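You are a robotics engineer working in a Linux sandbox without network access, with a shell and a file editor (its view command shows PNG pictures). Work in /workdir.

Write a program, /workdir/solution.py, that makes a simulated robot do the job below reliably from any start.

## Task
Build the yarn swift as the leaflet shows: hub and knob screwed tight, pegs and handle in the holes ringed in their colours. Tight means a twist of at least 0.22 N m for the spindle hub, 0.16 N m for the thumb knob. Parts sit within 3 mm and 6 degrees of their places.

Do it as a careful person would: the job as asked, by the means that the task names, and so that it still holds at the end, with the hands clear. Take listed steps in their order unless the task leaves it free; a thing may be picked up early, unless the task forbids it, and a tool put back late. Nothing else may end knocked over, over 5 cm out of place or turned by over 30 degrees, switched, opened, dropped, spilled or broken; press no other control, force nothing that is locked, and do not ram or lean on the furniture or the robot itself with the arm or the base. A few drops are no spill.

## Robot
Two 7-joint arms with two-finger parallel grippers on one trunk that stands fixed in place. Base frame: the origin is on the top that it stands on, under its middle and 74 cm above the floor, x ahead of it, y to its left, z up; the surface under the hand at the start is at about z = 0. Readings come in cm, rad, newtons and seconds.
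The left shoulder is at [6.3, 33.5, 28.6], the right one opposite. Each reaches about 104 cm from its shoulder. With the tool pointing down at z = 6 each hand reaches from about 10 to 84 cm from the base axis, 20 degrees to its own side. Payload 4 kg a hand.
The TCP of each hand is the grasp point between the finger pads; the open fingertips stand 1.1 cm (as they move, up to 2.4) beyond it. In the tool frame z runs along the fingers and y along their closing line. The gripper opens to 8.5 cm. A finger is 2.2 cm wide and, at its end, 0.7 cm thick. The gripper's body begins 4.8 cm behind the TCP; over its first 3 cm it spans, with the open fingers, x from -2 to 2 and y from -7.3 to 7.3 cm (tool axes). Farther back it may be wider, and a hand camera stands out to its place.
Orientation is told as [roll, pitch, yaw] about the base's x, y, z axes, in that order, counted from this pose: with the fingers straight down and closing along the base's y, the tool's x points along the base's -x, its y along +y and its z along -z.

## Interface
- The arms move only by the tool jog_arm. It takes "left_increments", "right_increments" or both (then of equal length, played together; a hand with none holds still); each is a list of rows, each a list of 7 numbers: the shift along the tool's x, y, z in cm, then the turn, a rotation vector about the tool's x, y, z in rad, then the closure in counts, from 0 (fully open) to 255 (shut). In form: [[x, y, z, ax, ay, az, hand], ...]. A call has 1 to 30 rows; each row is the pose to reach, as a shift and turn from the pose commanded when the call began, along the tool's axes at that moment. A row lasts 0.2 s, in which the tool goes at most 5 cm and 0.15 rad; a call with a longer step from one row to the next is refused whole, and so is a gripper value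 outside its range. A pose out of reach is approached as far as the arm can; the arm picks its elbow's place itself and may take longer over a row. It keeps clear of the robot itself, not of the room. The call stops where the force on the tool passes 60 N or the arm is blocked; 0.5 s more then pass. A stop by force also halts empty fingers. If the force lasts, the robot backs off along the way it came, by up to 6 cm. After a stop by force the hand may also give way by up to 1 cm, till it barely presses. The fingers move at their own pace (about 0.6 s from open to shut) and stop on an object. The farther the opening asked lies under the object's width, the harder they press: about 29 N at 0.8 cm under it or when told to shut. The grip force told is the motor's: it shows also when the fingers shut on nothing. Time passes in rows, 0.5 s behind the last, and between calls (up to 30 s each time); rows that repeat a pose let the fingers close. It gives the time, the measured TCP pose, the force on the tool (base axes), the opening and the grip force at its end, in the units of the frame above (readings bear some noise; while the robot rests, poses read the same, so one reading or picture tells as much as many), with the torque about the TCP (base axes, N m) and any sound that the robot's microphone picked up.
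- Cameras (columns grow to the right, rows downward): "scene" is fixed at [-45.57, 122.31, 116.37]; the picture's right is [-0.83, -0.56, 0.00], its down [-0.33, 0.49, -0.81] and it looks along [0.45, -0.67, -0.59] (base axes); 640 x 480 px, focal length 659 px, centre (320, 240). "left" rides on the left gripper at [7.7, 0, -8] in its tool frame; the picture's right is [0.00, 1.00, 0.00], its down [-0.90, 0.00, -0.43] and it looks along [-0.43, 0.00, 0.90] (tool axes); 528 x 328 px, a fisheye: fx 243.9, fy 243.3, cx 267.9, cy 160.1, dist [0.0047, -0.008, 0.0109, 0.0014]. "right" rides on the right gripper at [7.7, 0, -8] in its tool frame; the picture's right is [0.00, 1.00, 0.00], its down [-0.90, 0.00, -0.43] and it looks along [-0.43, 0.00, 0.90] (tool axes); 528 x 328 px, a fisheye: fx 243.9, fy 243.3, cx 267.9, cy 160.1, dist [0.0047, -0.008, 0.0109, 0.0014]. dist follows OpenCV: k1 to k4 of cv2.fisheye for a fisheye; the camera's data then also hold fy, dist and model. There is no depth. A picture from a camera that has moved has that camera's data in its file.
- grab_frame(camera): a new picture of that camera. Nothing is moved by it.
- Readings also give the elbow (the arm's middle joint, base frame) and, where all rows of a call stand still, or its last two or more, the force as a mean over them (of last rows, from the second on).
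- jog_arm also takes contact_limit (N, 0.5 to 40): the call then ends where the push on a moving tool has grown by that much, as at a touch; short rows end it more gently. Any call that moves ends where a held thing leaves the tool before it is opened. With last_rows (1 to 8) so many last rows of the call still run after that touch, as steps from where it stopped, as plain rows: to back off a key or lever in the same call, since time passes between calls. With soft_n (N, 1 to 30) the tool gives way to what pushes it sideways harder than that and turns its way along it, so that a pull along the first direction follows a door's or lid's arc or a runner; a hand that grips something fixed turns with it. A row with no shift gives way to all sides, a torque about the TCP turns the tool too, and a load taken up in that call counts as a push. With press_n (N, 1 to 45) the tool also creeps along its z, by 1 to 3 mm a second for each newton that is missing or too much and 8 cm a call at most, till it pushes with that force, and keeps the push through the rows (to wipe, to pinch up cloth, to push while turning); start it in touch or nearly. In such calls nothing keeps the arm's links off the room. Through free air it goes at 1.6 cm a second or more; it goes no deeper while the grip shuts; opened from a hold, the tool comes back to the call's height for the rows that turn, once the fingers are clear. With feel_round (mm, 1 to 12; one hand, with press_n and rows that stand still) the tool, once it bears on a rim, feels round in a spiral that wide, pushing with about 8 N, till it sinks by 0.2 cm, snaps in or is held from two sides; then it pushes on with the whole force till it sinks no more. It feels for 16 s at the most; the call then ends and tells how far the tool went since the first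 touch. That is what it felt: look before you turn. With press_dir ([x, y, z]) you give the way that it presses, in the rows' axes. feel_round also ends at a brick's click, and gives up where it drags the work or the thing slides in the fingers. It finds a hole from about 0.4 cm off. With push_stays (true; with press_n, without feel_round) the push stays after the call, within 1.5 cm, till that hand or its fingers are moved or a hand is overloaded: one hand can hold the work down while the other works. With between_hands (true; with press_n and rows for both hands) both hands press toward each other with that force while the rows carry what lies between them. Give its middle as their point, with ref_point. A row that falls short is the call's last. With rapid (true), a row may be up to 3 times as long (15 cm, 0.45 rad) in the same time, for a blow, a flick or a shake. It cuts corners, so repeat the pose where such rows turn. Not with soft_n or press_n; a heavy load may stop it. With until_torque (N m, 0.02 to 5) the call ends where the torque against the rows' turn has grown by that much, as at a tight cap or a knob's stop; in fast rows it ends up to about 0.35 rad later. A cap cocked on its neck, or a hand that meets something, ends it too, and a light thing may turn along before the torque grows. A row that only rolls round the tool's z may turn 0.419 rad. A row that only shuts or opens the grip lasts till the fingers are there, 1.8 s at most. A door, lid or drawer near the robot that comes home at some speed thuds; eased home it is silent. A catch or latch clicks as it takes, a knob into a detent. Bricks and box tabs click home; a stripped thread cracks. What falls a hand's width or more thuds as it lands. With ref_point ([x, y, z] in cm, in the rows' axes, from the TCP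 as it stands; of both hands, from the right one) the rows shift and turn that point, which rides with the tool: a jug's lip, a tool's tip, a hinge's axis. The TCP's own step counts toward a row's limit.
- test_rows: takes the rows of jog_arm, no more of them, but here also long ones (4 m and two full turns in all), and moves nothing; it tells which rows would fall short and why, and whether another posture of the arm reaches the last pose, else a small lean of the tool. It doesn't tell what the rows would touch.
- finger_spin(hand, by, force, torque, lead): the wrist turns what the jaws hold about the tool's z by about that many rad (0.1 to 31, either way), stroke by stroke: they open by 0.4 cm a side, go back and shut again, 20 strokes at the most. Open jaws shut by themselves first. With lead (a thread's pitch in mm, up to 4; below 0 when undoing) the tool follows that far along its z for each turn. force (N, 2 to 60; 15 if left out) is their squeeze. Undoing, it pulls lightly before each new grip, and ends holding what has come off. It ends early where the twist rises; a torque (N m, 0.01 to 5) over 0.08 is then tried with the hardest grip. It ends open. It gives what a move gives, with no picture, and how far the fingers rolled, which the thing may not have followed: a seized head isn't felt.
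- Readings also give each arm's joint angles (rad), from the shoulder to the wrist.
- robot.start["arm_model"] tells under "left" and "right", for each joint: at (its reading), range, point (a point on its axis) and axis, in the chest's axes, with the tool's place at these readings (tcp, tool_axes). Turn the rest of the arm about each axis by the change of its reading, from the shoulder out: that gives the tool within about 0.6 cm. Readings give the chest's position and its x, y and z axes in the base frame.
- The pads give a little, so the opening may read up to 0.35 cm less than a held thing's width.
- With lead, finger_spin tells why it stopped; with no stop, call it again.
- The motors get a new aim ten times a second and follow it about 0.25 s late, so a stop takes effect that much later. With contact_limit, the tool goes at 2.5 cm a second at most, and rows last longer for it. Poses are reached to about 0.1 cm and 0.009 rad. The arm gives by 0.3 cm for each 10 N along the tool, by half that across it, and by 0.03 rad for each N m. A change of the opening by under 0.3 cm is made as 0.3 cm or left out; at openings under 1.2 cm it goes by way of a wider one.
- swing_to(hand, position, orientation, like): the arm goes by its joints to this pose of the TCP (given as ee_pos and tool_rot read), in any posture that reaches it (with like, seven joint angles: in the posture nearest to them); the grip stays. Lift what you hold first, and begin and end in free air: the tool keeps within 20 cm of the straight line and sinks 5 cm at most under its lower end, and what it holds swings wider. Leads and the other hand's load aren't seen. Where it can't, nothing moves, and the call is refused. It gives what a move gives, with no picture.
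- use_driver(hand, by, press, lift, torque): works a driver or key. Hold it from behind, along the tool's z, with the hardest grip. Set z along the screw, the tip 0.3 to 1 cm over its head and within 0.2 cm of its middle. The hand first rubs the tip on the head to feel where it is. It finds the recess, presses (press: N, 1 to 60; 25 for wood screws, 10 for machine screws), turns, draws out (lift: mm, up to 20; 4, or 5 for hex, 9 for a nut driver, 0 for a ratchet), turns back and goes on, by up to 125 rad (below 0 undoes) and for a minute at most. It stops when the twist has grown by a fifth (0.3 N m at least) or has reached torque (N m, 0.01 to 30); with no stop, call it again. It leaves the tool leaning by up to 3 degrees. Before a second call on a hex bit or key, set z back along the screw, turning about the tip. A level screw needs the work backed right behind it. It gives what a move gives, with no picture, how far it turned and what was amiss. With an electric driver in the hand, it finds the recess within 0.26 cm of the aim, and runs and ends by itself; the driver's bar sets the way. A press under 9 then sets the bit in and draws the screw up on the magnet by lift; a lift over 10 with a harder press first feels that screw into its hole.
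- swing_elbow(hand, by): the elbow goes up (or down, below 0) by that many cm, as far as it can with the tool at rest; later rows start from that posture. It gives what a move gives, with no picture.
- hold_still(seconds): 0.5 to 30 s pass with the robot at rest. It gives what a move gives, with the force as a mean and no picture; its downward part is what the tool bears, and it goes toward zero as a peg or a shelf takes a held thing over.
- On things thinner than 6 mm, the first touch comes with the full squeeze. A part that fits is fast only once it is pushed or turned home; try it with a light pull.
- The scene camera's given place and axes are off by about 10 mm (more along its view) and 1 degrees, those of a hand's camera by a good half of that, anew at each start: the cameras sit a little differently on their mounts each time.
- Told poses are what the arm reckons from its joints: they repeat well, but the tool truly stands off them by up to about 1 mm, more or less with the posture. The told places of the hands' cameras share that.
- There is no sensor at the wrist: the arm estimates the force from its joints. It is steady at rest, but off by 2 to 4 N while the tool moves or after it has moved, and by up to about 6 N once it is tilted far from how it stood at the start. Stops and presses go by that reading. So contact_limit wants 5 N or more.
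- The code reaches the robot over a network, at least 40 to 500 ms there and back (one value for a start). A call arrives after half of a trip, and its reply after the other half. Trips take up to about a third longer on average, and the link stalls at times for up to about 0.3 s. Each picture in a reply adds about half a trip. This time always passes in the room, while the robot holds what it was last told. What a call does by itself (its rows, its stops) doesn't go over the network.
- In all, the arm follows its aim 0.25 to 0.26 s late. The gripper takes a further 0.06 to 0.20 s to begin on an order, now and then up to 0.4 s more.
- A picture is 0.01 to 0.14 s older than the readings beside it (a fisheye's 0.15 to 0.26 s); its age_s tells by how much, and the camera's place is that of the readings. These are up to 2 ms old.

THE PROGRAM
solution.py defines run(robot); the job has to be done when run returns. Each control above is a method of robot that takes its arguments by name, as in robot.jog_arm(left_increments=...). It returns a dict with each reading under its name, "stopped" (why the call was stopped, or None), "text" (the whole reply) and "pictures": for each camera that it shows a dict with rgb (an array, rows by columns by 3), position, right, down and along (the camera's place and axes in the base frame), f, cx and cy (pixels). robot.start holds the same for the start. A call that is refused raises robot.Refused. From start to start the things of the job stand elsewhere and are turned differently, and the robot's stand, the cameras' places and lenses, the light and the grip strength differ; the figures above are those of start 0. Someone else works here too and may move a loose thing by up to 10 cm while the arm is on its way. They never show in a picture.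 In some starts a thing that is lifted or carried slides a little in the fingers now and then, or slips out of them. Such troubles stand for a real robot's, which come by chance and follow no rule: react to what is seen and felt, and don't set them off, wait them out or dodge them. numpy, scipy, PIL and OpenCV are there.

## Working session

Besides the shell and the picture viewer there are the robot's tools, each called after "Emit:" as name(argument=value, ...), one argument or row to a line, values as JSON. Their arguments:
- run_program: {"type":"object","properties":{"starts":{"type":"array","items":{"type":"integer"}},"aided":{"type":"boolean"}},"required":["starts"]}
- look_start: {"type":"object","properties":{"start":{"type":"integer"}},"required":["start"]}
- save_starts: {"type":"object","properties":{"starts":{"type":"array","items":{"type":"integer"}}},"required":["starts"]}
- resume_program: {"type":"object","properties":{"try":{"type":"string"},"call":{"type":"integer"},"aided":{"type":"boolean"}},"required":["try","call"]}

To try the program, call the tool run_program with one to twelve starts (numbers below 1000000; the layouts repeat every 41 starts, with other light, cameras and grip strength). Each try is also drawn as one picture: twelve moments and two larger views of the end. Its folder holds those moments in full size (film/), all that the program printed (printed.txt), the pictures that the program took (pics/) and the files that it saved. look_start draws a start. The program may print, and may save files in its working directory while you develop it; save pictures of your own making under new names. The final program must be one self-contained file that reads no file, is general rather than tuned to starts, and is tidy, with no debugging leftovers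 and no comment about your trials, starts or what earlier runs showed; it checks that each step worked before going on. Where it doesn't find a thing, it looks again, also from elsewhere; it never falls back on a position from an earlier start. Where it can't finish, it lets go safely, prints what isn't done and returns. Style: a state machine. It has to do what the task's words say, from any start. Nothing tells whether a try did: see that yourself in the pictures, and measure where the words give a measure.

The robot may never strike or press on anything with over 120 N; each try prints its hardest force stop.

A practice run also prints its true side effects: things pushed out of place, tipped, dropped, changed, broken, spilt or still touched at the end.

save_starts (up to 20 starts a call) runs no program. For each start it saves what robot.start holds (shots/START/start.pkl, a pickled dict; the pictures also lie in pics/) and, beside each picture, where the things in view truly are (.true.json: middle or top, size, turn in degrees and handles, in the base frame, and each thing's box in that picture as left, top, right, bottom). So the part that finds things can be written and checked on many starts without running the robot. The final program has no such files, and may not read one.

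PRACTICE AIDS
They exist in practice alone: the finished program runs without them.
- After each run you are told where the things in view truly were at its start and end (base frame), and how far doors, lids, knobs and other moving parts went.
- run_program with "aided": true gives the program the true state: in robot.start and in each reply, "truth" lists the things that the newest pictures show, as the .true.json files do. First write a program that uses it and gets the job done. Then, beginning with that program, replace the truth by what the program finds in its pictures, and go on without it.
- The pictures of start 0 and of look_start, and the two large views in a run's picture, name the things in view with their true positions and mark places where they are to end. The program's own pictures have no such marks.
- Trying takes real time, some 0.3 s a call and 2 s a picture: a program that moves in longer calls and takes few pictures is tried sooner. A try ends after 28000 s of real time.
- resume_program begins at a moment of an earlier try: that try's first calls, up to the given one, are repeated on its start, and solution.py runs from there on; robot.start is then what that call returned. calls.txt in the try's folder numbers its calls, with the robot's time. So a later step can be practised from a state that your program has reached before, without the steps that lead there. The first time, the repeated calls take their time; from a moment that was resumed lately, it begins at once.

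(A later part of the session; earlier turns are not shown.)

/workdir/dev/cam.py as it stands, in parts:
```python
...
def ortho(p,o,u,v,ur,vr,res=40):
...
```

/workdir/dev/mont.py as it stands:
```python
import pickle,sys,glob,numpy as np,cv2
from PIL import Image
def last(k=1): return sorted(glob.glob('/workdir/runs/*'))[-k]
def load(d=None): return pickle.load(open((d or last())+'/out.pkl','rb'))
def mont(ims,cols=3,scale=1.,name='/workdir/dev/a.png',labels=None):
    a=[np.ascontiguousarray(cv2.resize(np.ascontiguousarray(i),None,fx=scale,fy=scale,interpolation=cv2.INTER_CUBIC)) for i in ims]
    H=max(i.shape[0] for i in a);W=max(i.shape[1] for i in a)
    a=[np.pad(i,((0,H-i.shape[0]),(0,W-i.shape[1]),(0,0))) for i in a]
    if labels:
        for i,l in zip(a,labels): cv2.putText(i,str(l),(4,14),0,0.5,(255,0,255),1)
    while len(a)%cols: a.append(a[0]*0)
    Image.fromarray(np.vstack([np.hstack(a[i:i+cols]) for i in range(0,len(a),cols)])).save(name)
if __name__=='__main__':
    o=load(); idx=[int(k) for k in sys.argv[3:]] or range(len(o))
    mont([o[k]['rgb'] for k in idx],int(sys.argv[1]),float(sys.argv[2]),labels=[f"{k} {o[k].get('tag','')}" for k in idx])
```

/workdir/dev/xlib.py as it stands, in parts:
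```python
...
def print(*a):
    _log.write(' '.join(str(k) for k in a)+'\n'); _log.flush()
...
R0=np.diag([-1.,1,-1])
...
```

View /workdir/start0/pics/000_scene.png

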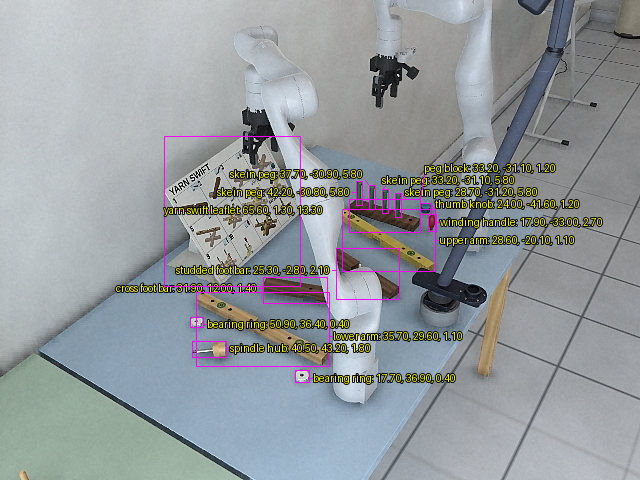

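View /workdir/dev/lay0.png

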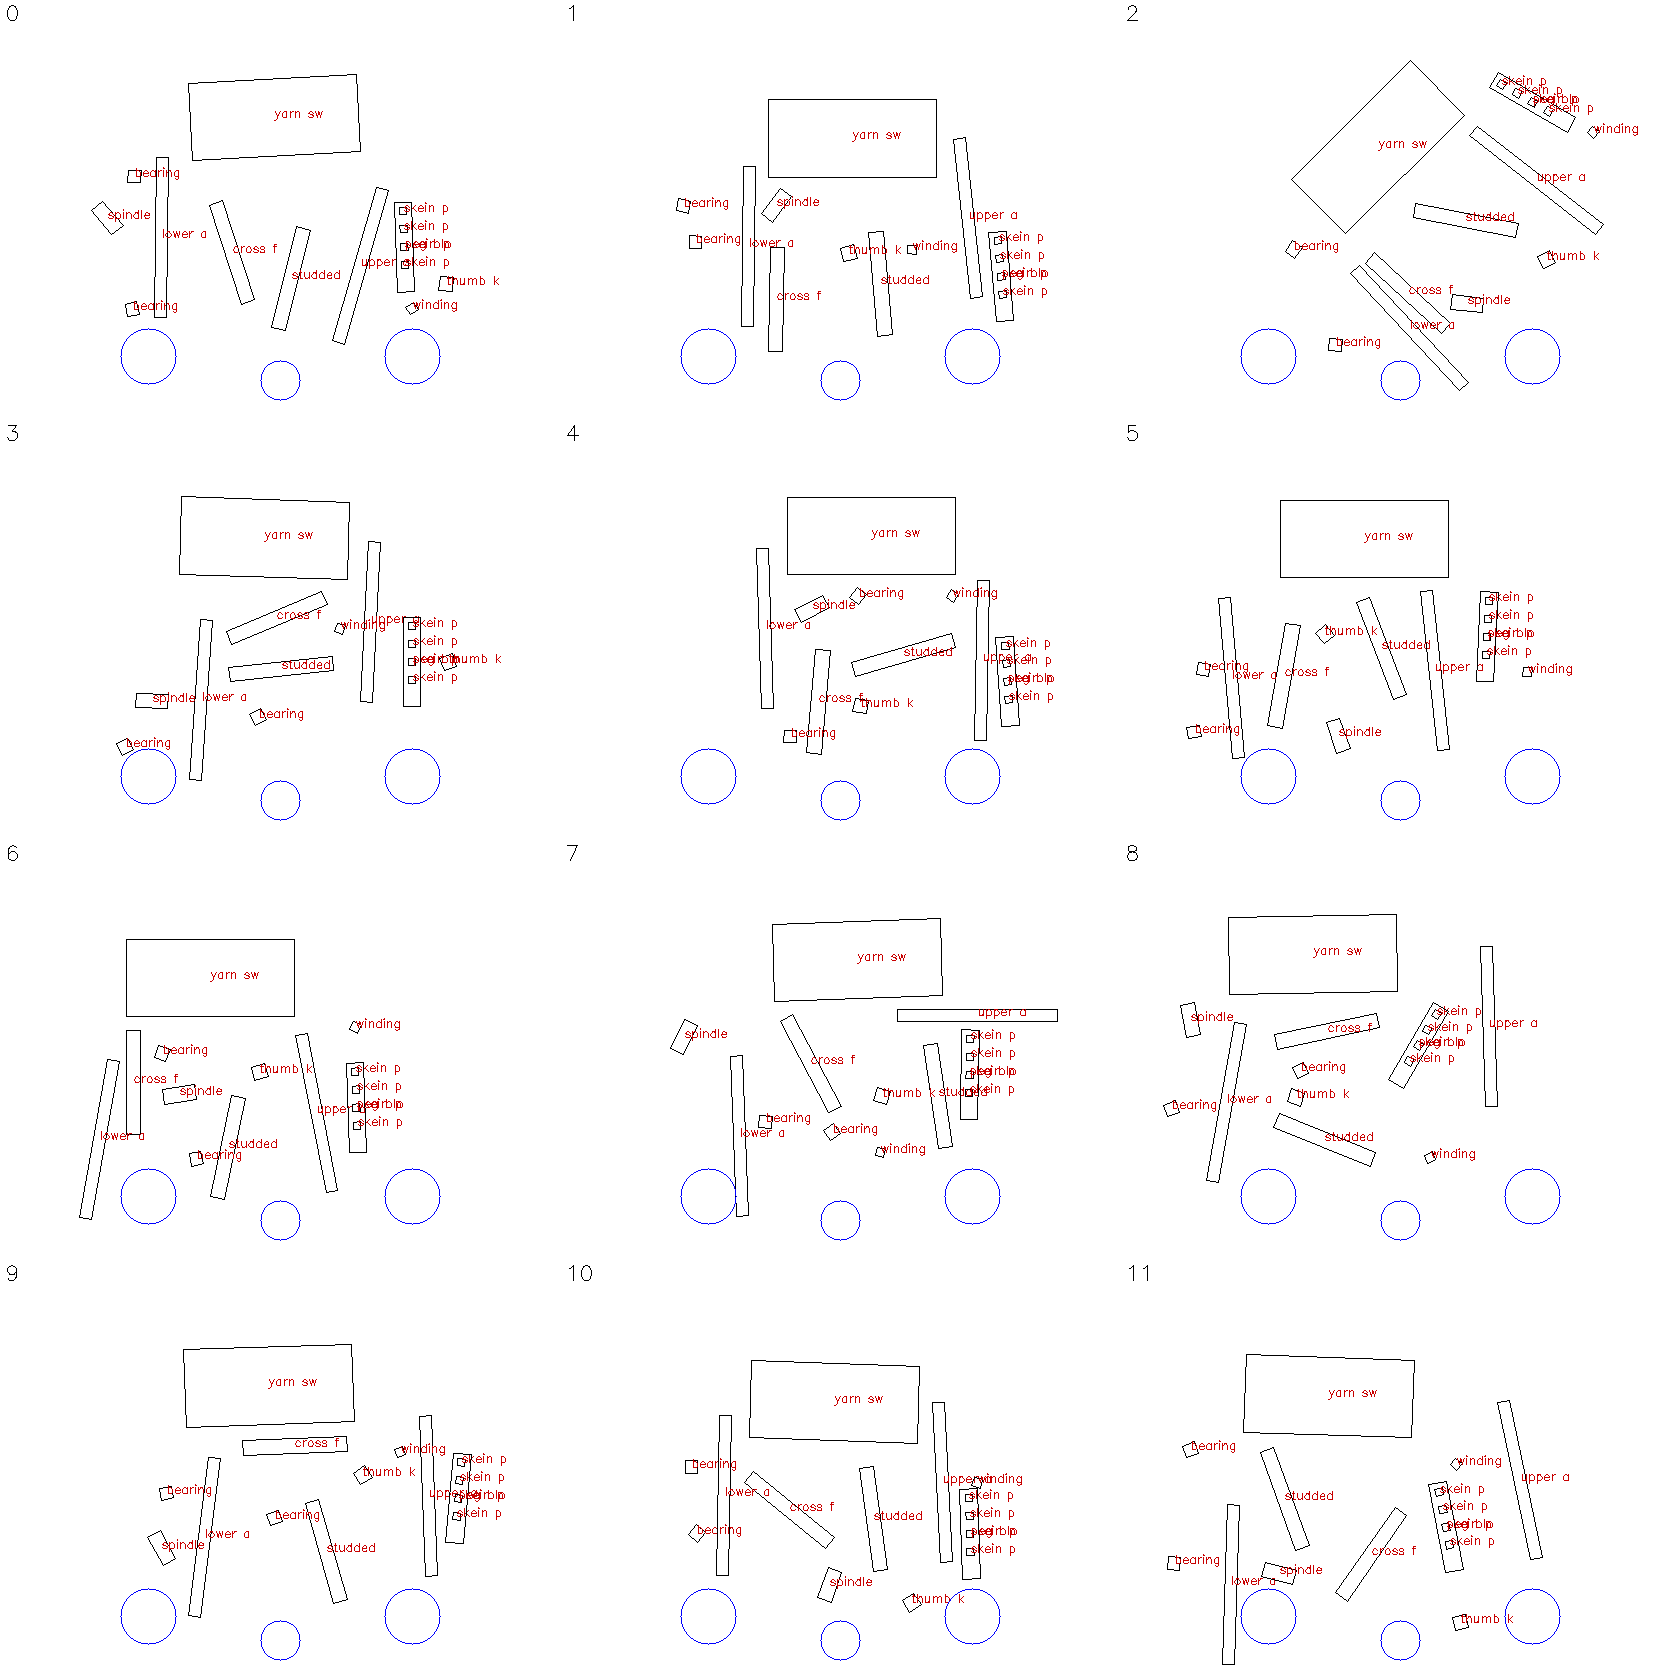

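View /workdir/dev/lay12.png

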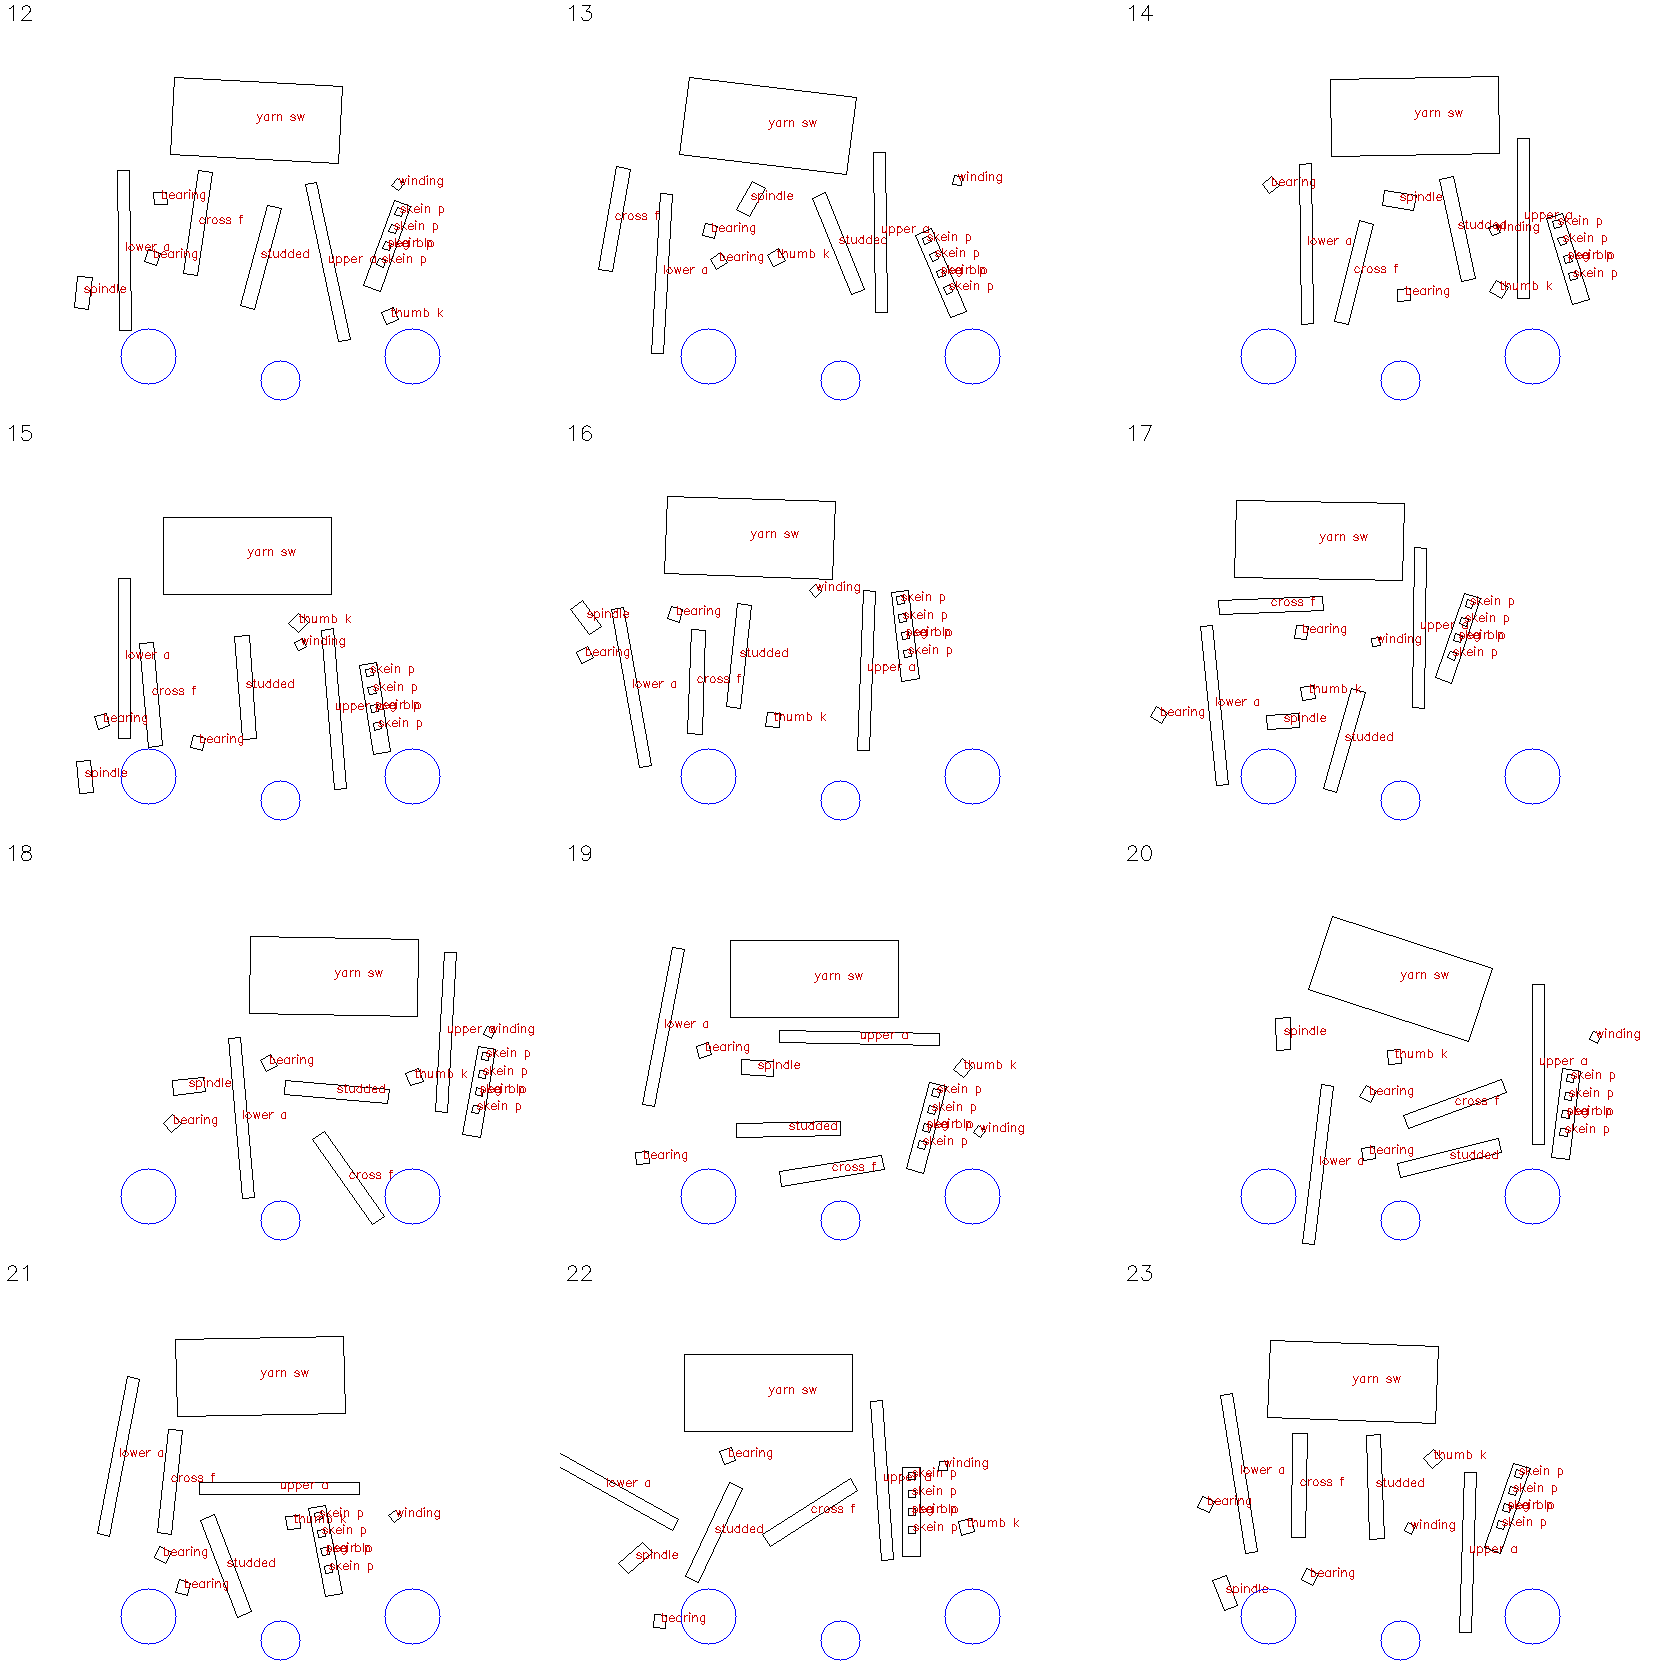

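View /workdir/dev/lay24.png

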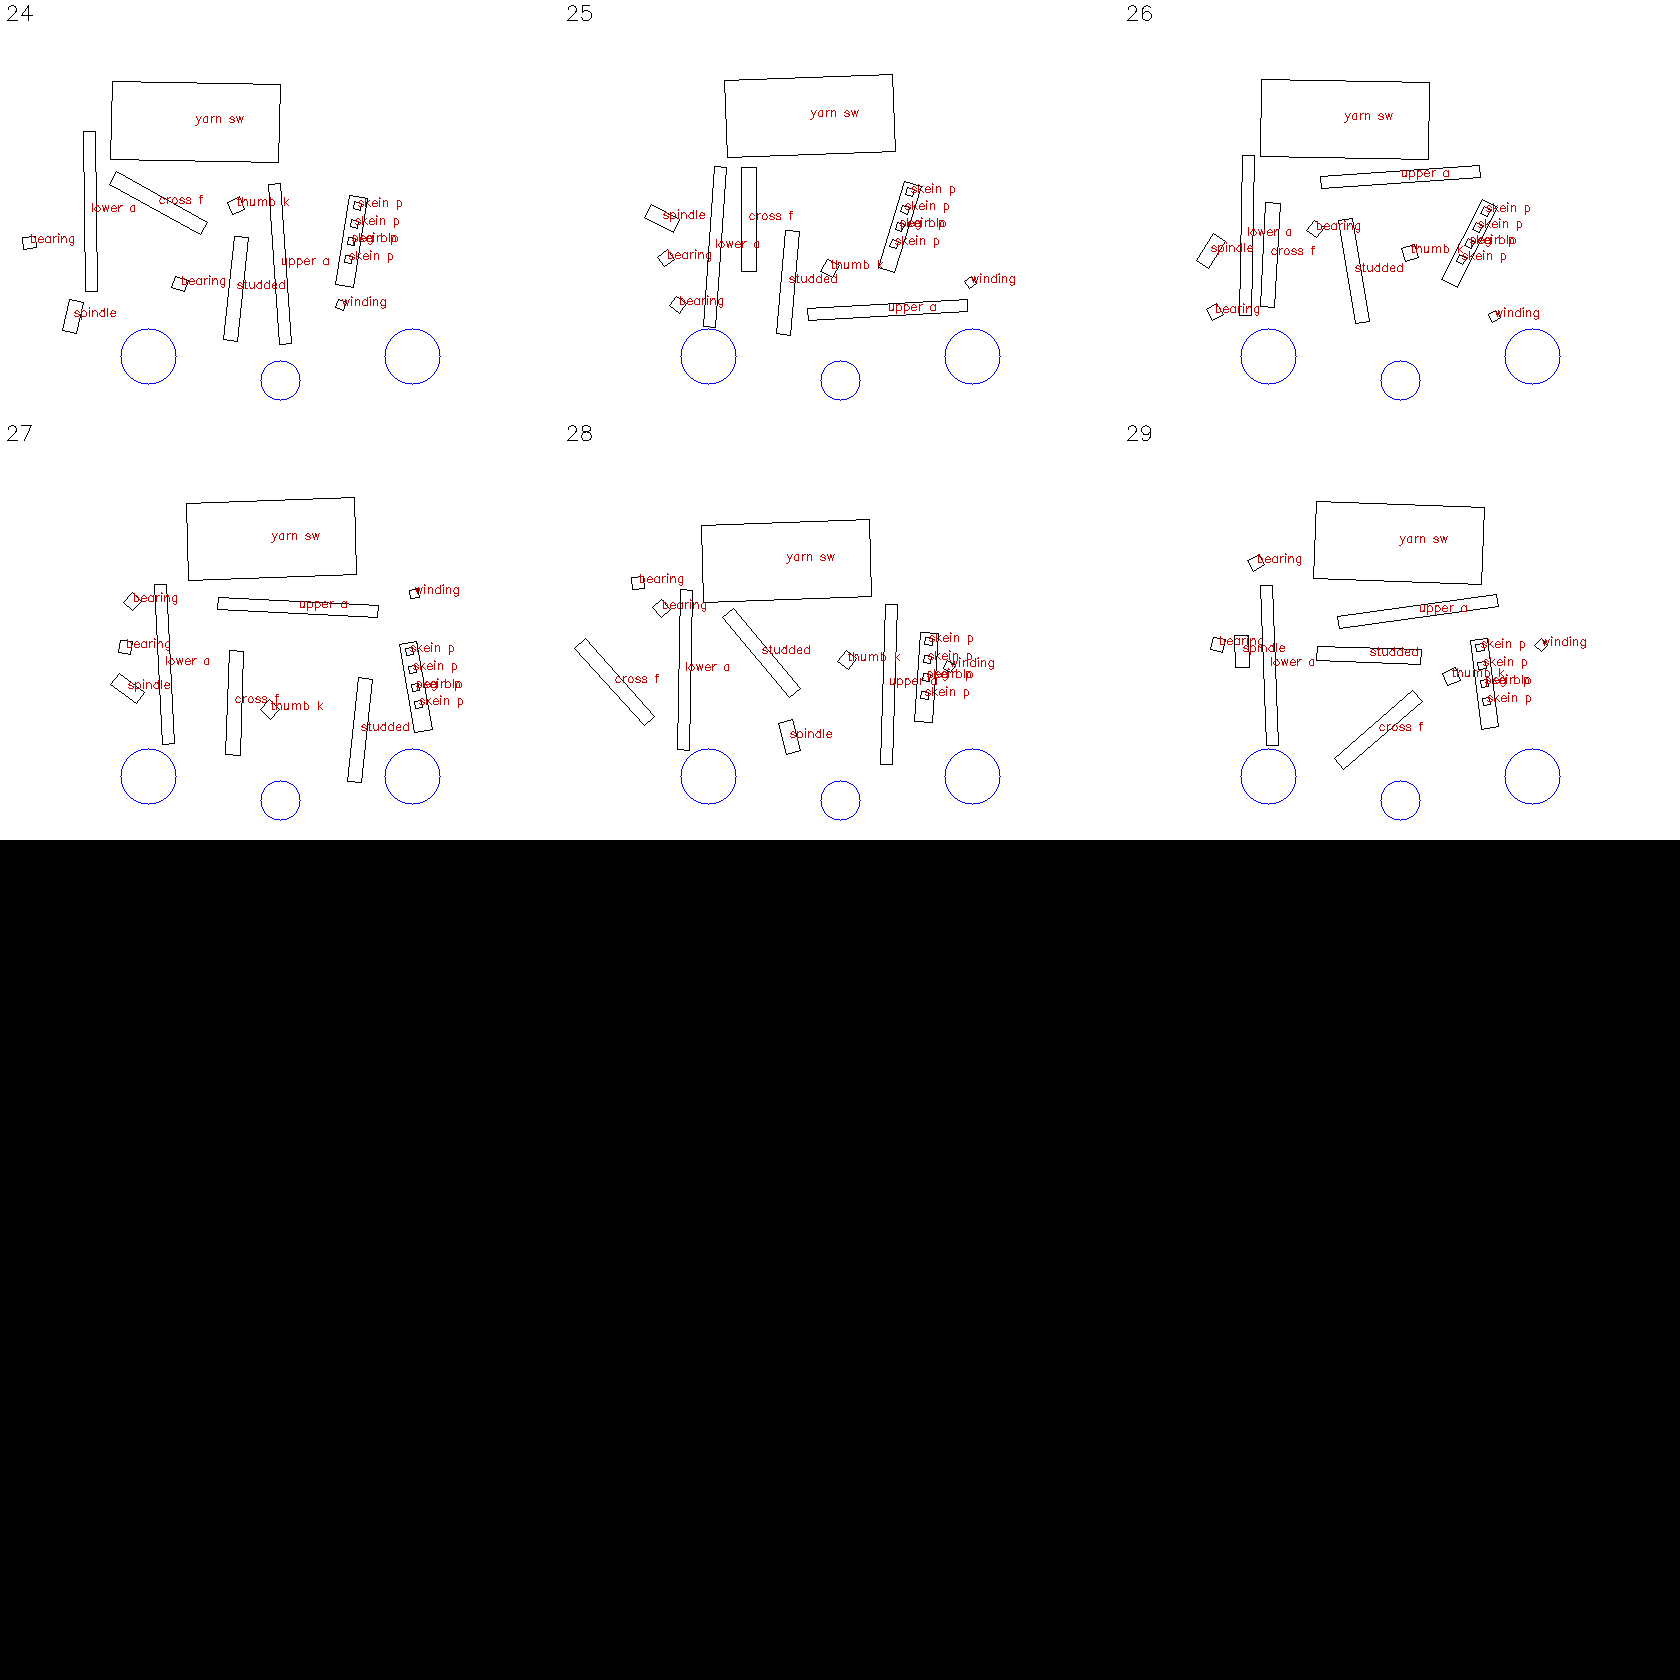

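```bash
cd /workdir; cat dev/lay.py; cat dev/e11.py; python3 -c "
import pickle,json
s=pickle.load(open('shots/0/start.pkl','rb'))
for k,v in s.items():
    if k=='pictures': print({c:{a:(b if a!='rgb' else b.shape) for a,b in p.items()} for c,p in v.items()})
    else: print(k,v)
"; ls shots/0 shots/0/pics; cat shots/0/pics/*scene.true.json | head -60
```

```text
import pickle, json, numpy as np, cv2
from PIL import Image
ims=[]
for s in range(30):
    d=pickle.load(open(f'shots/{s}/start.pkl','rb'))
    th={}
    for c in ['scene','left','right']:
        for t in json.load(open(f'shots/{s}/pics/000_{c}.true.json'))['things']:
            th[(t['name'],tuple(t['centre']))]=t
    print(s,d['left_ee_pos'],d['left_tool_rot'],d['right_ee_pos'],d['right_tool_rot'], d['pictures']['scene']['position'], d['chest position'])
    if s<6:
        for t in th.values(): print('   ',t['name'],t['centre'],t['size'],t['yaw'],t['tilt'])
    im=np.full((420,560,3),255,np.uint8)
    def P(x,y): return (int(280-y*4),int(380-x*4))
    for t in th.values():
        a=np.radians(t['yaw']);c=np.array(t['centre'][:2]);u=np.array([np.cos(a),np.sin(a)]);v=np.array([-u[1],u[0]])
        sx,sy=t['size'][:2]
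        if t['tilt']>45: sx=t['size'][2]
        pts=np.array([P(*(c+u*i*sx/2+v*j*sy/2)) for i,j in[(1,1),(1,-1),(-1,-1),(-1,1)]])
        cv2.polylines(im,[pts],True,(0,0,0));cv2.putText(im,t['name'][:7],P(*c),0,0.4,(200,0,0))
    for h in (33,-33): cv2.circle(im,P(6,h),28,(0,0,255))
    cv2.circle(im,P(0,0),20,(0,0,255))
    cv2.putText(im,str(s),(5,20),0,0.7,(0,0,0))
    ims.append(im)
for k in range(0,30,12):
    sub=ims[k:k+12]
    while len(sub)<12: sub.append(np.zeros_like(ims[0]))
    Image.fromarray(np.vstack([np.hstack(sub[i:i+3]) for i in range(0,12,3)])).save(f'dev/lay{k}.png')
sc=[pickle.load(open(f'shots/{s}/start.pkl','rb'))['pictures']['scene']['rgb'] for s in range(6)]
Image.fromarray(np.vstack([np.hstack(sc[i:i+3]) for i in (0,3)])).save('dev/sc.png')
def settle(x,h,p):
    x.move(h,p,hold=2); e=np.array(p)-x.pose(h)[0]
    if np.abs(e[:2]).max()>.03: x.move(h,p,hold=2)
def run(robot):
    t0=time.time()
    x=X(robot); h='left'; x.g[h]=cnt(5.3); C=np.array([33,-1.5,0]); Y=-28
    x.move(h,C+UP*18); turn_to(x,h,150); x.move(h,[35,35,25],TR(150))
    h='right'; x.move(h,[35,-45,25],TR(90)); x.move(h,[42.2,-30.8,18],TR(180)); x.grip(h,cnt(3)); tr(x,h,['peg','upper'])
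    b=np.array([42.2,-30.8,0]); x.move(h,b+UP*15,TR(182)); x.move(h,b+UP*7.5,hold=1,contact_limit=8); x.show(h); x.pic(h); x.grip(h,255); x.show(h,'grip'); x.pic(h)
    x.move(h,b+UP*8.5,step=.3); x.show(h,'pull');x.move(h,b+UP*19); x.show(h); x.pic(h)
    c=np.array([28.6,-20.1,0]); g=c+12.5*dirv(-16)
    x.move(h,g+UP*19,step=2); settle(x,h,g+UP*9.1); tr(x,h,['skein']); x.move(h,g+UP*6.5,step=.2,contact_limit=5); x.show(h,'down')
    if x.pose(h)[0][2]>8.3: x.jog(h,[[0,0,0,0,0,0,255]]*5,press_n=6,feel_round=3); x.show(h,'feel')
    for f in (4,8,14,20):
        x.jog(h,[[0,0,0,0,0,0,255]]*6,press_n=f); x.show(h,'press')
    tr(x,h,['skein']); p=x.pose(h)[0]; x.move(h,p+UP*.6,step=.2); x.show(h,'pull'); tr(x,h,['skein','upper']); x.move(h,p,step=.2,contact_limit=10)
    x.grip(h,cnt(3)); x.move(h,p+UP*12); tr(x,h,['skein'])
    print('real',time.time()-t0)
    # handle, leaning grip
    b=np.array([17.9,-33,0]); R=TR(180,-28); g=b+UP*3.6-R[:,2]*1.0
    x.move(h,[28,-45,20],R); x.move(h,g+UP*12,R); x.grip(h,cnt(4.5)); x.pic(h); x.move(h,g-R[:,2]*4+UP,R); x.pic(h); x.move(h,g,R,hold=1); x.show(h); x.pic(h); x.grip(h,255); x.show(h,'grip'); x.move(h,g+UP*14); tr(x,h,['handle'])
    d=g-b; b2=c+18.5*dirv(-16); R2=TR(180+70,-28); d=Rz(np.radians(70))@d
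    x.move(h,b2+d+UP*14,R2,step=2); x.move(h,b2+d+UP*3.2,hold=2); tr(x,h,['handle']); x.move(h,b2+d+UP*.3,step=.2,contact_limit=5); x.show(h,'down'); tr(x,h,['handle'])
    dn=list(-R2[2])
    if x.pose(h)[0][2]-d[2]>1.9: x.jog(h,[[0,0,0,0,0,0,255]]*5,press_n=6,feel_round=3,press_dir=dn); x.show(h,'feel')
    for f in (6,14):
        x.jog(h,[[0,0,0,0,0,0,255]]*6,press_n=f,press_dir=dn); x.show(h,'press')
    tr(x,h,['handle']); x.grip(h,cnt(4.5)); p=x.pose(h)[0]; x.move(h,p+UP*18); tr(x,h,['handle'])
    b=np.array([24,-41.6,0]); x.move(h,[34,-45,20],TR(174)); x.grip(h,cnt(5.5))
    R=TR(174,-14); g=b+UP*0.6-R[:,2]*2.35
    x.move(h,g+UP*10,R); x.move(h,g,R,hold=1); x.grip(h,255); x.move(h,g+UP*2); x.move(h,g+UP*2+[8,-6,0]);  x.move(h,g-UP*.3+[8,-6,0],step=.2,contact_limit=5); x.grip(h,cnt(5.5)); x.move(h,g+UP*12+[8,-6,0]); tr(x,h,['knob'])
    t=x.find('thumb knob')[0]; b=np.array(t['centre'])*[1,1,0]
    x.move(h,b+UP*12,TR(t['yaw']+135+45)); x.move(h,b+UP*2.7,hold=1); x.pic(h); x.grip(h,255); x.show(h,'grip'); x.move(h,b+UP*17); x.move(h,C+UP*17,TR(340),step=2); tr(x,h,['knob','hub'])
    settle(x,h,C+UP*13.9); tr(x,h,['knob']); x.move(h,C+UP*11.5,step=.2,contact_limit=5); x.show(h); tr(x,h,['knob'])
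    x.jog(h,[[0,0,0,0,0,0,255]]*5,press_n=8,feel_round=2); x.show(h,'feel'); tr(x,h,['knob'])
    for s in range(14):
        r=roll(x,h,1.25*np.pi,step=.3,press_n=8,until_torque=0.15); x.show(h,'roll'); tr(x,h,['knob','stud'])
        if r['stopped']: break
        x.grip(h,cnt(5)); roll(x,h,-1.25*np.pi); x.grip(h,255); x.show(h,'grip')
    for k in range(14):
        roll(x,h,.06,step=.03,press_n=15); x.show(h,'roll')
        if k%2==0: tr(x,h,['knob','stud','hub'])
    print('real',time.time()-t0)
    x.save()
stopped None
text time_s: 0.0
left_ee_pos: [54.34, -0.57, 30.82]
left_tool_rot: [0.0, 0.0, 0.0]
left_ft_force: [0.0, 0.0, 0.0]
left_torque: [0.0, 0.0, 0.0]
left_width: 8.53
left_gripper_force: 0.1
left_joint angles: [0.525, 0.723, -0.208, 0.813, 0.136, 1.616, 2.466]
left_elbow: [30.3, 19.61, 60.21]
right_ee_pos: [41.19, -44.61, 33.01]
right_tool_rot: [0.0, 0.0, 0.0]
right_ft_force: [0.0, 0.0, 0.0]
right_torque: [0.0, 0.0, 0.0]
right_width: 8.53
right_gripper_force: 0.0
right_joint angles: [0.44, 0.187, 0.927, 1.646, -0.152, 1.384, -2.634]
right_elbow: [13.8, -30.21, 69.81]
chest position: [0.01, -0.0, 28.57]
chest axes: [[1.0, 0.0, 0.0], [0.0, 1.0, 0.0], [0.0, 0.0, 1.0]]
time_s 0.0
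left_ee_pos [54.34, -0.57, 30.82]
left_tool_rot [0.0, 0.0, 0.0]
left_ft_force [0.0, 0.0, 0.0]
left_torque [0.0, 0.0, 0.0]
left_width 8.53
left_gripper_force 0.1
left_joint angles [0.525, 0.723, -0.208, 0.813, 0.136, 1.616, 2.466]
left_elbow [30.3, 19.61, 60.21]
right_ee_pos [41.19, -44.61, 33.01]
right_tool_rot [0.0, 0.0, 0.0]
right_ft_force [0.0, 0.0, 0.0]
right_torque [0.0, 0.0, 0.0]
right_width 8.53
right_gripper_force 0.0
right_joint angles [0.44, 0.187, 0.927, 1.646, -0.152, 1.384, -2.634]
right_elbow [13.8, -30.21, 69.81]
chest position [0.01, -0.0, 28.57]
chest axes [[1.0, 0.0, 0.0], [0.0, 1.0, 0.0], [0.0, 0.0, 1.0]]
{'scene': {'position': array([-45.57, 122.31, 116.37]), 'right': array([-0.8295, -0.5585,  0.    ]), 'down': array([-0.3278,  0.4869, -0.8096]), 'along': array([ 0.4522, -0.6716, -0.5869]), 'f': 659.4, 'cx': 320.0, 'cy': 240.0, 'age_s': 0.116, 'rgb': (480, 640, 3)}, 'right': {'position': array([ 33.5 , -44.54,  41.01]), 'right': array([-5.0e-04,  1.0e+00, -1.4e-03]), 'down': array([0.902 , 0.0011, 0.4316]), 'along': array([ 0.4316, -0.0011, -0.902 ]), 'f': 243.9, 'cx': 267.9, 'cy': 160.1, 'fy': 243.3, 'dist': array([ 0.0047, -0.008 ,  0.0109,  0.0014]), 'model': 'fisheye', 'age_s': 0.209, 'rgb': (328, 528, 3)}, 'left': {'position': array([46.59, -0.63, 38.88]), 'right': array([-4.e-04,  1.e+00, -2.e-03]), 'down': array([0.9023, 0.0012, 0.4311]), 'along': array([ 0.4311, -0.0015, -0.9023]), 'f': 243.9, 'cx': 267.9, 'cy': 160.1, 'fy': 243.3, 'dist': array([ 0.0047, -0.008 ,  0.0109,  0.0014]), 'model': 'fisheye', 'age_s': 0.198, 'rgb': (328, 528, 3)}}
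arm_model {'left': {'at': [0.52465, 0.72222, -0.20857, 0.81332, 0.13683, 1.61617, 2.46563], 'range': [[-3.05433, 3.05433], [-2.19911, 2.19911], [-3.05433, 3.05433], [0.03491, 2.53073], [-3.05433, 3.05433], [-2.04204, 2.04204], [-3.05433, 3.05433]], 'point': [[6.0, 33.0, -12.83], [6.27, 33.47, 0.0], [18.62, 27.05, 15.79], [30.26, 19.6, 31.66], [46.11, 6.08, 32.7], [54.35, -0.55, 33.19], [54.34, -0.58, 16.44]], 'axis': [[0.0, 0.0, -1.0], [0.5009, 0.8655, 0.0], [0.5721, -0.3311, 0.7504], [0.6245, 0.7689, -0.1369], [0.7794, -0.6249, 0.0457], [0.6256, 0.7802, -0.0006], [-0.0001, -0.0008, -1.0]], 'slides': [False, False, False, False, False, False, False], 'tcp': [54.34, -0.59, 2.24], 'tool_axes': [[-1.0, -0.0001, 0.0001], [-0.0001, 1.0, -0.0008], [-0.0001, -0.0008, -1.0]]}, 'right': {'at': [0.4393, 0.18623, 0.92642, 1.64532, -0.15115, 1.38474, -2.6344], 'range': [[-3.05433, 3.05433], [-2.19911, 2.19911], [-3.05433, 3.05433], [0.03491, 2.53073], [-3.05433, 3.05433], [-2.04204, 2.04204], [-3.05433, 3.05433]], 'point': [[6.0, -33.0, -12.83], [6.23, -33.49, 0.0], [10.02, -32.41, 20.68], [13.84, -30.19, 41.26], [32.04, -39.57, 37.33], [41.15, -44.61, 35.38], [41.18, -44.6, 18.63]], 'axis': [[0.0, 0.0, 1.0], [-0.4254, 0.905, 0.0], [-0.1675, -0.0787, -0.9827], [0.4556, 0.8778, -0.148], [-0.8594, 0.4771, 0.184], [0.4853, 0.8743, 0.0001], [-0.0008, 0.0004, 1.0]], 'slides': [False, False, False, False, False, False, False], 'tcp': [41.19, -44.61, 4.43], 'tool_axes': [[-1.0, -0.0004, -0.0008], [-0.0004, 1.0, -0.0004], [0.0008, -0.0004, -1.0]]}}
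shots/0:
pics
start.pkl

shots/0/pics:
000_left.json
000_left.png
000_left.true.json
000_right.json
000_right.png
000_right.true.json
000_scene.json
000_scene.png
000_scene.true.json
{"time_s": 0.0, "things": [{"name": "studded foot bar", "centre": [25.3, -2.8, 2.1], "size": [26.0, 3.6, 4.1], "yaw": -14.0, "tilt": 0, "foot_top_z": [0.0, 4.1], "box": [336, 248, 399, 299]}, {"name": "cross foot bar", "centre": [31.9, 12.0, 1.4], "size": [26.0, 3.6, 2.7], "yaw": -162.0, "tilt": 0, "foot_top_z": [0.0, 2.7], "box": [263, 277, 327, 303]}, {"name": "bearing ring", "centre": [50.9, 36.4, 0.4], "size": [3.2, 3.0, 0.8], "yaw": 87.0, "tilt": 0, "foot_top_z": [0.0, 0.8], "box": [190, 317, 203, 327]}, {"name": "bearing ring", "centre": [17.7, 36.9, 0.4], "size": [3.2, 3.0, 0.8], "yaw": 12.0, "tilt": 0, "foot_top_z": [0.0, 0.8], "box": [295, 370, 309, 382]}, {"name": "lower arm", "centre": [35.7, 29.6, 1.1], "size": [40.0, 3.0, 2.2], "yaw": 179.0, "tilt": 0, "foot_top_z": [0.0, 2.2], "box": [196, 292, 329, 366]}, {"name": "upper arm", "centre": [28.6, -20.1, 1.1], "size": [40.0, 3.0, 2.2], "yaw": -16.0, "tilt": 0, "foot_top_z": [0.0, 2.2], "box": [342, 209, 435, 271]}, {"name": "skein peg", "centre": [28.7, -31.2, 5.8], "size": [1.8, 1.8, 9.4], "yaw": 2.0, "tilt": 0, "foot_top_z": [1.1, 10.5], "box": [395, 193, 401, 217]}, {"name": "skein peg", "centre": [33.2, -31.1, 5.8], "size": [1.8, 1.8, 9.4], "yaw": 2.0, "tilt": 0, "foot_top_z": [1.1, 10.5], "box": [382, 189, 388, 213]}, {"name": "skein peg", "centre": [37.7, -30.9, 5.8], "size": [1.8, 1.8, 9.4], "yaw": 2.0, "tilt": 0, "foot_top_z": [1.1, 10.5], "box": [369, 185, 375, 209]}, {"name": "skein peg", "centre": [42.2, -30.8, 5.8], "size": [1.8, 1.8, 9.4], "yaw": 2.0, "tilt": 0, "foot_top_z": [1.1, 10.5], "box": [356, 181, 362, 205]},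 {"name": "winding handle", "centre": [17.9, -33.0, 2.7], "size": [2.2, 2.2, 5.3], "yaw": 123.0, "tilt": 0, "foot_top_z": [0.0, 5.3], "box": [428, 214, 436, 231]}, {"name": "spindle hub", "centre": [40.5, 43.2, 1.8], "size": [3.6, 3.6, 8.0], "yaw": 40.0, "tilt": 90, "foot_top_z": [0.0, 3.6], "box": [192, 341, 226, 357]}, {"name": "thumb knob", "centre": [24.0, -41.6, 1.2], "size": [3.4, 3.4, 2.3], "yaw": 84.0, "tilt": 0, "foot_top_z": [0.0, 2.3], "box": [420, 203, 431, 214]}, {"name": "yarn swift leaflet", "centre": [65.6, 1.3, 13.3], "size": [42.0, 19.3, 26.5], "yaw": -87.0, "tilt": 0, "foot_top_z": [0.0, 26.5], "box": [164, 136, 300, 286]}, {"name": "peg block", "centre": [33.2, -31.1, 1.2], "size": [4.4, 22.4, 2.4], "yaw": -88.0, "tilt": 0, "foot_top_z": [0.0, 2.4], "box": [349, 199, 420, 232]}]}
```

```bash
cd /workdir; python3 -c "
import pickle
for s in range(30):
    d=pickle.load(open(f'shots/{s}/start.pkl','rb'))
    print(s,d['left_ee_pos'],d['left_tool_rot'][2],d['left_joint angles'],d['right_ee_pos'],d['right_tool_rot'][2],d['right_joint angles'])
" | head -14; python3 - <<'E'
import pickle,sys
sys.path.insert(0,'/workdir/dev')
from mont import *
o=load('/workdir/runs/004_start0')
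for i,p in enumerate(o): print(i,p['hand'],p['tag'],p['st']['left_ee_pos'],p['st']['left_tool_rot'],p['st']['left_width'],p['st']['right_ee_pos'],p['st']['right_tool_rot'],p['st']['right_width'])
E
```

```text
0 [54.34, -0.57, 30.82] 0.0 [0.525, 0.723, -0.208, 0.813, 0.136, 1.616, 2.466] [41.19, -44.61, 33.01] 0.0 [0.44, 0.187, 0.927, 1.646, -0.152, 1.384, -2.634]
1 [45.65, 5.42, 24.41] 0.0 [0.396, 0.489, -0.328, 1.45, 0.161, 1.23, 2.398] [42.17, -45.59, 34.28] 0.002 [0.496, 0.248, 1.072, 1.578, -0.215, 1.445, -2.548]
2 [54.23, 3.87, 29.76] 0.0 [0.37, 0.665, -0.379, 0.983, 0.23, 1.531, 2.459] [42.25, -40.55, 31.59] -0.002 [0.843, 0.384, 1.47, 1.688, -0.386, 1.424, -2.466]
3 [54.22, -3.32, 28.14] 0.0 [0.614, 0.761, -0.077, 0.812, 0.052, 1.571, 2.473] [42.04, -56.72, 31.7] 0.0 [-0.241, 0.309, 0.478, 1.484, -0.143, 1.384, -2.414]
4 [54.22, -3.72, 30.49] 0.0 [0.586, 0.78, -0.185, 0.712, 0.131, 1.66, 2.433] [49.26, -56.86, 25.51] 0.0 [-0.169, 0.508, 0.548, 1.412, -0.267, 1.295, -2.407]
5 [43.99, 31.93, 32.46] 0.002 [-0.895, 0.597, -1.548, 1.581, 0.597, 1.548, 2.477] [37.14, -5.97, 30.45] 0.002 [0.586, 0.267, -0.166, 1.559, 0.045, 1.319, 2.386]
6 [41.2, 20.38, 34.51] -0.002 [-0.513, 0.332, -1.168, 1.546, 0.307, 1.464, 2.475] [44.2, -12.67, 31.19] 0.0 [0.044, 0.37, -0.642, 1.464, 0.222, 1.381, 2.445]
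7 [37.28, -5.1, 24.94] 0.0 [0.695, 0.504, -0.3, 1.403, 0.15, 1.258, 2.135] [44.6, -53.41, 33.6] 0.002 [-0.002, 0.339, 0.705, 1.422, -0.218, 1.459, -2.436]
8 [45.05, 41.36, 32.87] 0.0 [0.241, 0.23, 0.585, 1.557, -0.129, 1.391, -2.787] [37.54, 2.56, 31.96] 0.0 [0.846, 0.4, 0.007, 1.312, -0.003, 1.428, 2.302]
9 [54.29, -1.54, 30.79] 0.0 [0.609, 0.73, -0.024, 0.787, 0.016, 1.627, 2.515] [41.86, -46.71, 29.79] 0.0 [0.419, 0.272, 1.019, 1.691, -0.239, 1.309, -2.496]
10 [54.33, -1.09, 31.93] 0.0 [0.56, 0.728, -0.145, 0.759, 0.096, 1.658, 2.482] [43.02, -33.21, 25.67] 0.0 [-0.925, 0.775, -1.646, 1.773, 0.777, 1.478, 2.3]
11 [42.62, 45.34, 34.81] 0.002 [0.176, 0.19, 0.627, 1.545, -0.113, 1.443, -2.686] [37.53, -3.53, 28.84] -0.003 [0.675, 0.318, -0.099, 1.539, 0.031, 1.286, 2.36]
12 [44.33, 12.1, 30.43] 0.0 [0.129, 0.365, -0.531, 1.471, 0.187, 1.354, 2.471] [46.78, -27.63, 25.23] -0.004 [-0.677, 0.665, -1.358, 1.658, 0.661, 1.37, 2.36]
13 [42.55, 17.56, 35.36] 0.0 [-0.075, 0.255, -0.623, 1.464, 0.148, 1.47, 2.594] [49.5, -22.71, 27.95] -0.002 [-0.431, 0.585, -1.115, 1.487, 0.529, 1.396, 2.431]
0 right  [36.04, 7.96, 31.97] [-0.003, 0.0, -1.571] 8.53 [35.98, -18.02, 21.94] [-0.005, -1.127, 1.576] 8.53
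1 right  [36.04, 7.97, 31.97] [-0.003, 0.0, -1.571] 8.53 [35.99, -9.94, 28.05] [0.002, -1.124, 1.571] 8.53
2 right  [35.86, 7.92, 31.89] [-0.003, 0.005, -1.747] 8.53 [36.0, -9.99, 28.02] [0.004, -1.124, 1.569] 8.53
3 left  [35.86, 7.92, 31.89] [-0.003, 0.005, -1.747] 8.53 [36.0, -9.99, 28.02] [0.004, -1.124, 1.569] 8.53
4 right  [35.86, 7.92, 31.87] [-0.003, 0.005, -1.747] 7.23 [36.0, -9.98, 28.02] [0.004, -1.124, 1.569] 8.53
5 left  [35.86, 7.92, 31.87] [-0.003, 0.005, -1.747] 7.23 [36.0, -9.98, 28.02] [0.004, -1.124, 1.569] 8.53
6 right  [35.86, 7.92, 31.87] [-0.003, 0.005, -1.747] 5.85 [36.0, -9.98, 28.02] [0.004, -1.124, 1.569] 8.53
7 left  [35.86, 7.92, 31.87] [-0.003, 0.005, -1.747] 5.85 [36.0, -9.98, 28.02] [0.004, -1.124, 1.569] 8.53
8 right  [35.87, 7.93, 31.9] [-0.003, 0.005, -1.747] 4.52 [36.0, -9.98, 28.02] [0.004, -1.124, 1.569] 8.53
9 left  [35.87, 7.93, 31.9] [-0.003, 0.005, -1.747] 4.52 [36.0, -9.98, 28.02] [0.004, -1.124, 1.569] 8.53
10 right  [35.87, 7.93, 31.9] [-0.003, 0.005, -1.747] 3.12 [36.0, -9.98, 28.02] [0.004, -1.124, 1.569] 8.53
11 left  [35.87, 7.93, 31.9] [-0.003, 0.005, -1.747] 3.12 [36.0, -9.98, 28.02] [0.004, -1.124, 1.569] 8.53
12 right  [35.87, 7.93, 31.89] [-0.003, 0.005, -1.747] 1.85 [36.0, -9.98, 28.02] [0.004, -1.124, 1.569] 8.53
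13 left  [35.87, 7.93, 31.89] [-0.003, 0.005, -1.747] 1.85 [36.0, -9.98, 28.02] [0.004, -1.124, 1.569] 8.53
14 right  [35.87, 7.93, 31.89] [-0.003, 0.005, -1.747] 0.88 [36.0, -9.98, 28.02] [0.004, -1.124, 1.569] 8.53
15 left  [35.87, 7.93, 31.89] [-0.003, 0.005, -1.747] 0.88 [36.0, -9.98, 28.02] [0.004, -1.124, 1.569] 8.53
16 right  [35.87, 7.93, 31.89] [-0.003, 0.005, -1.747] 0.0 [36.0, -9.98, 28.02] [0.004, -1.124, 1.569] 8.53
17 left  [35.87, 7.93, 31.89] [-0.003, 0.005, -1.747] 0.0 [36.0, -9.98, 28.02] [0.004, -1.124, 1.569] 8.53
18 right  [35.22, 7.88, 31.59] [0.009, -0.009, -1.791] 8.53 [30.02, -47.01, 9.99] [0.0, -0.609, 1.918] 8.53
19 right  [35.22, 7.88, 31.58] [0.007, -0.009, -1.791] 8.53 [32.91, -42.06, 8.03] [0.0, -0.62, 1.573] 8.53
```

```bash
cd /workdir; python3 - <<'E'
import pickle,sys
sys.path.insert(0,'/workdir/dev')
from mont import *
from cam import *
from xlib import Rot,R0
o=load('/workdir/runs/004_start0')
ims=[]
for k in (2,6,10,14):
    p=o[k]; st=p['st']; c=np.array(st['left_ee_pos']); R=Rot.from_euler('xyz',st['left_tool_rot']).as_matrix()@R0
    ims.append(ortho(p,c,R[:,1],-R[:,2],(-9,9),(-4,22),res=24))
mont(ims,4,1)
E
rm -f log.txt
```

```text
(no output)
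```

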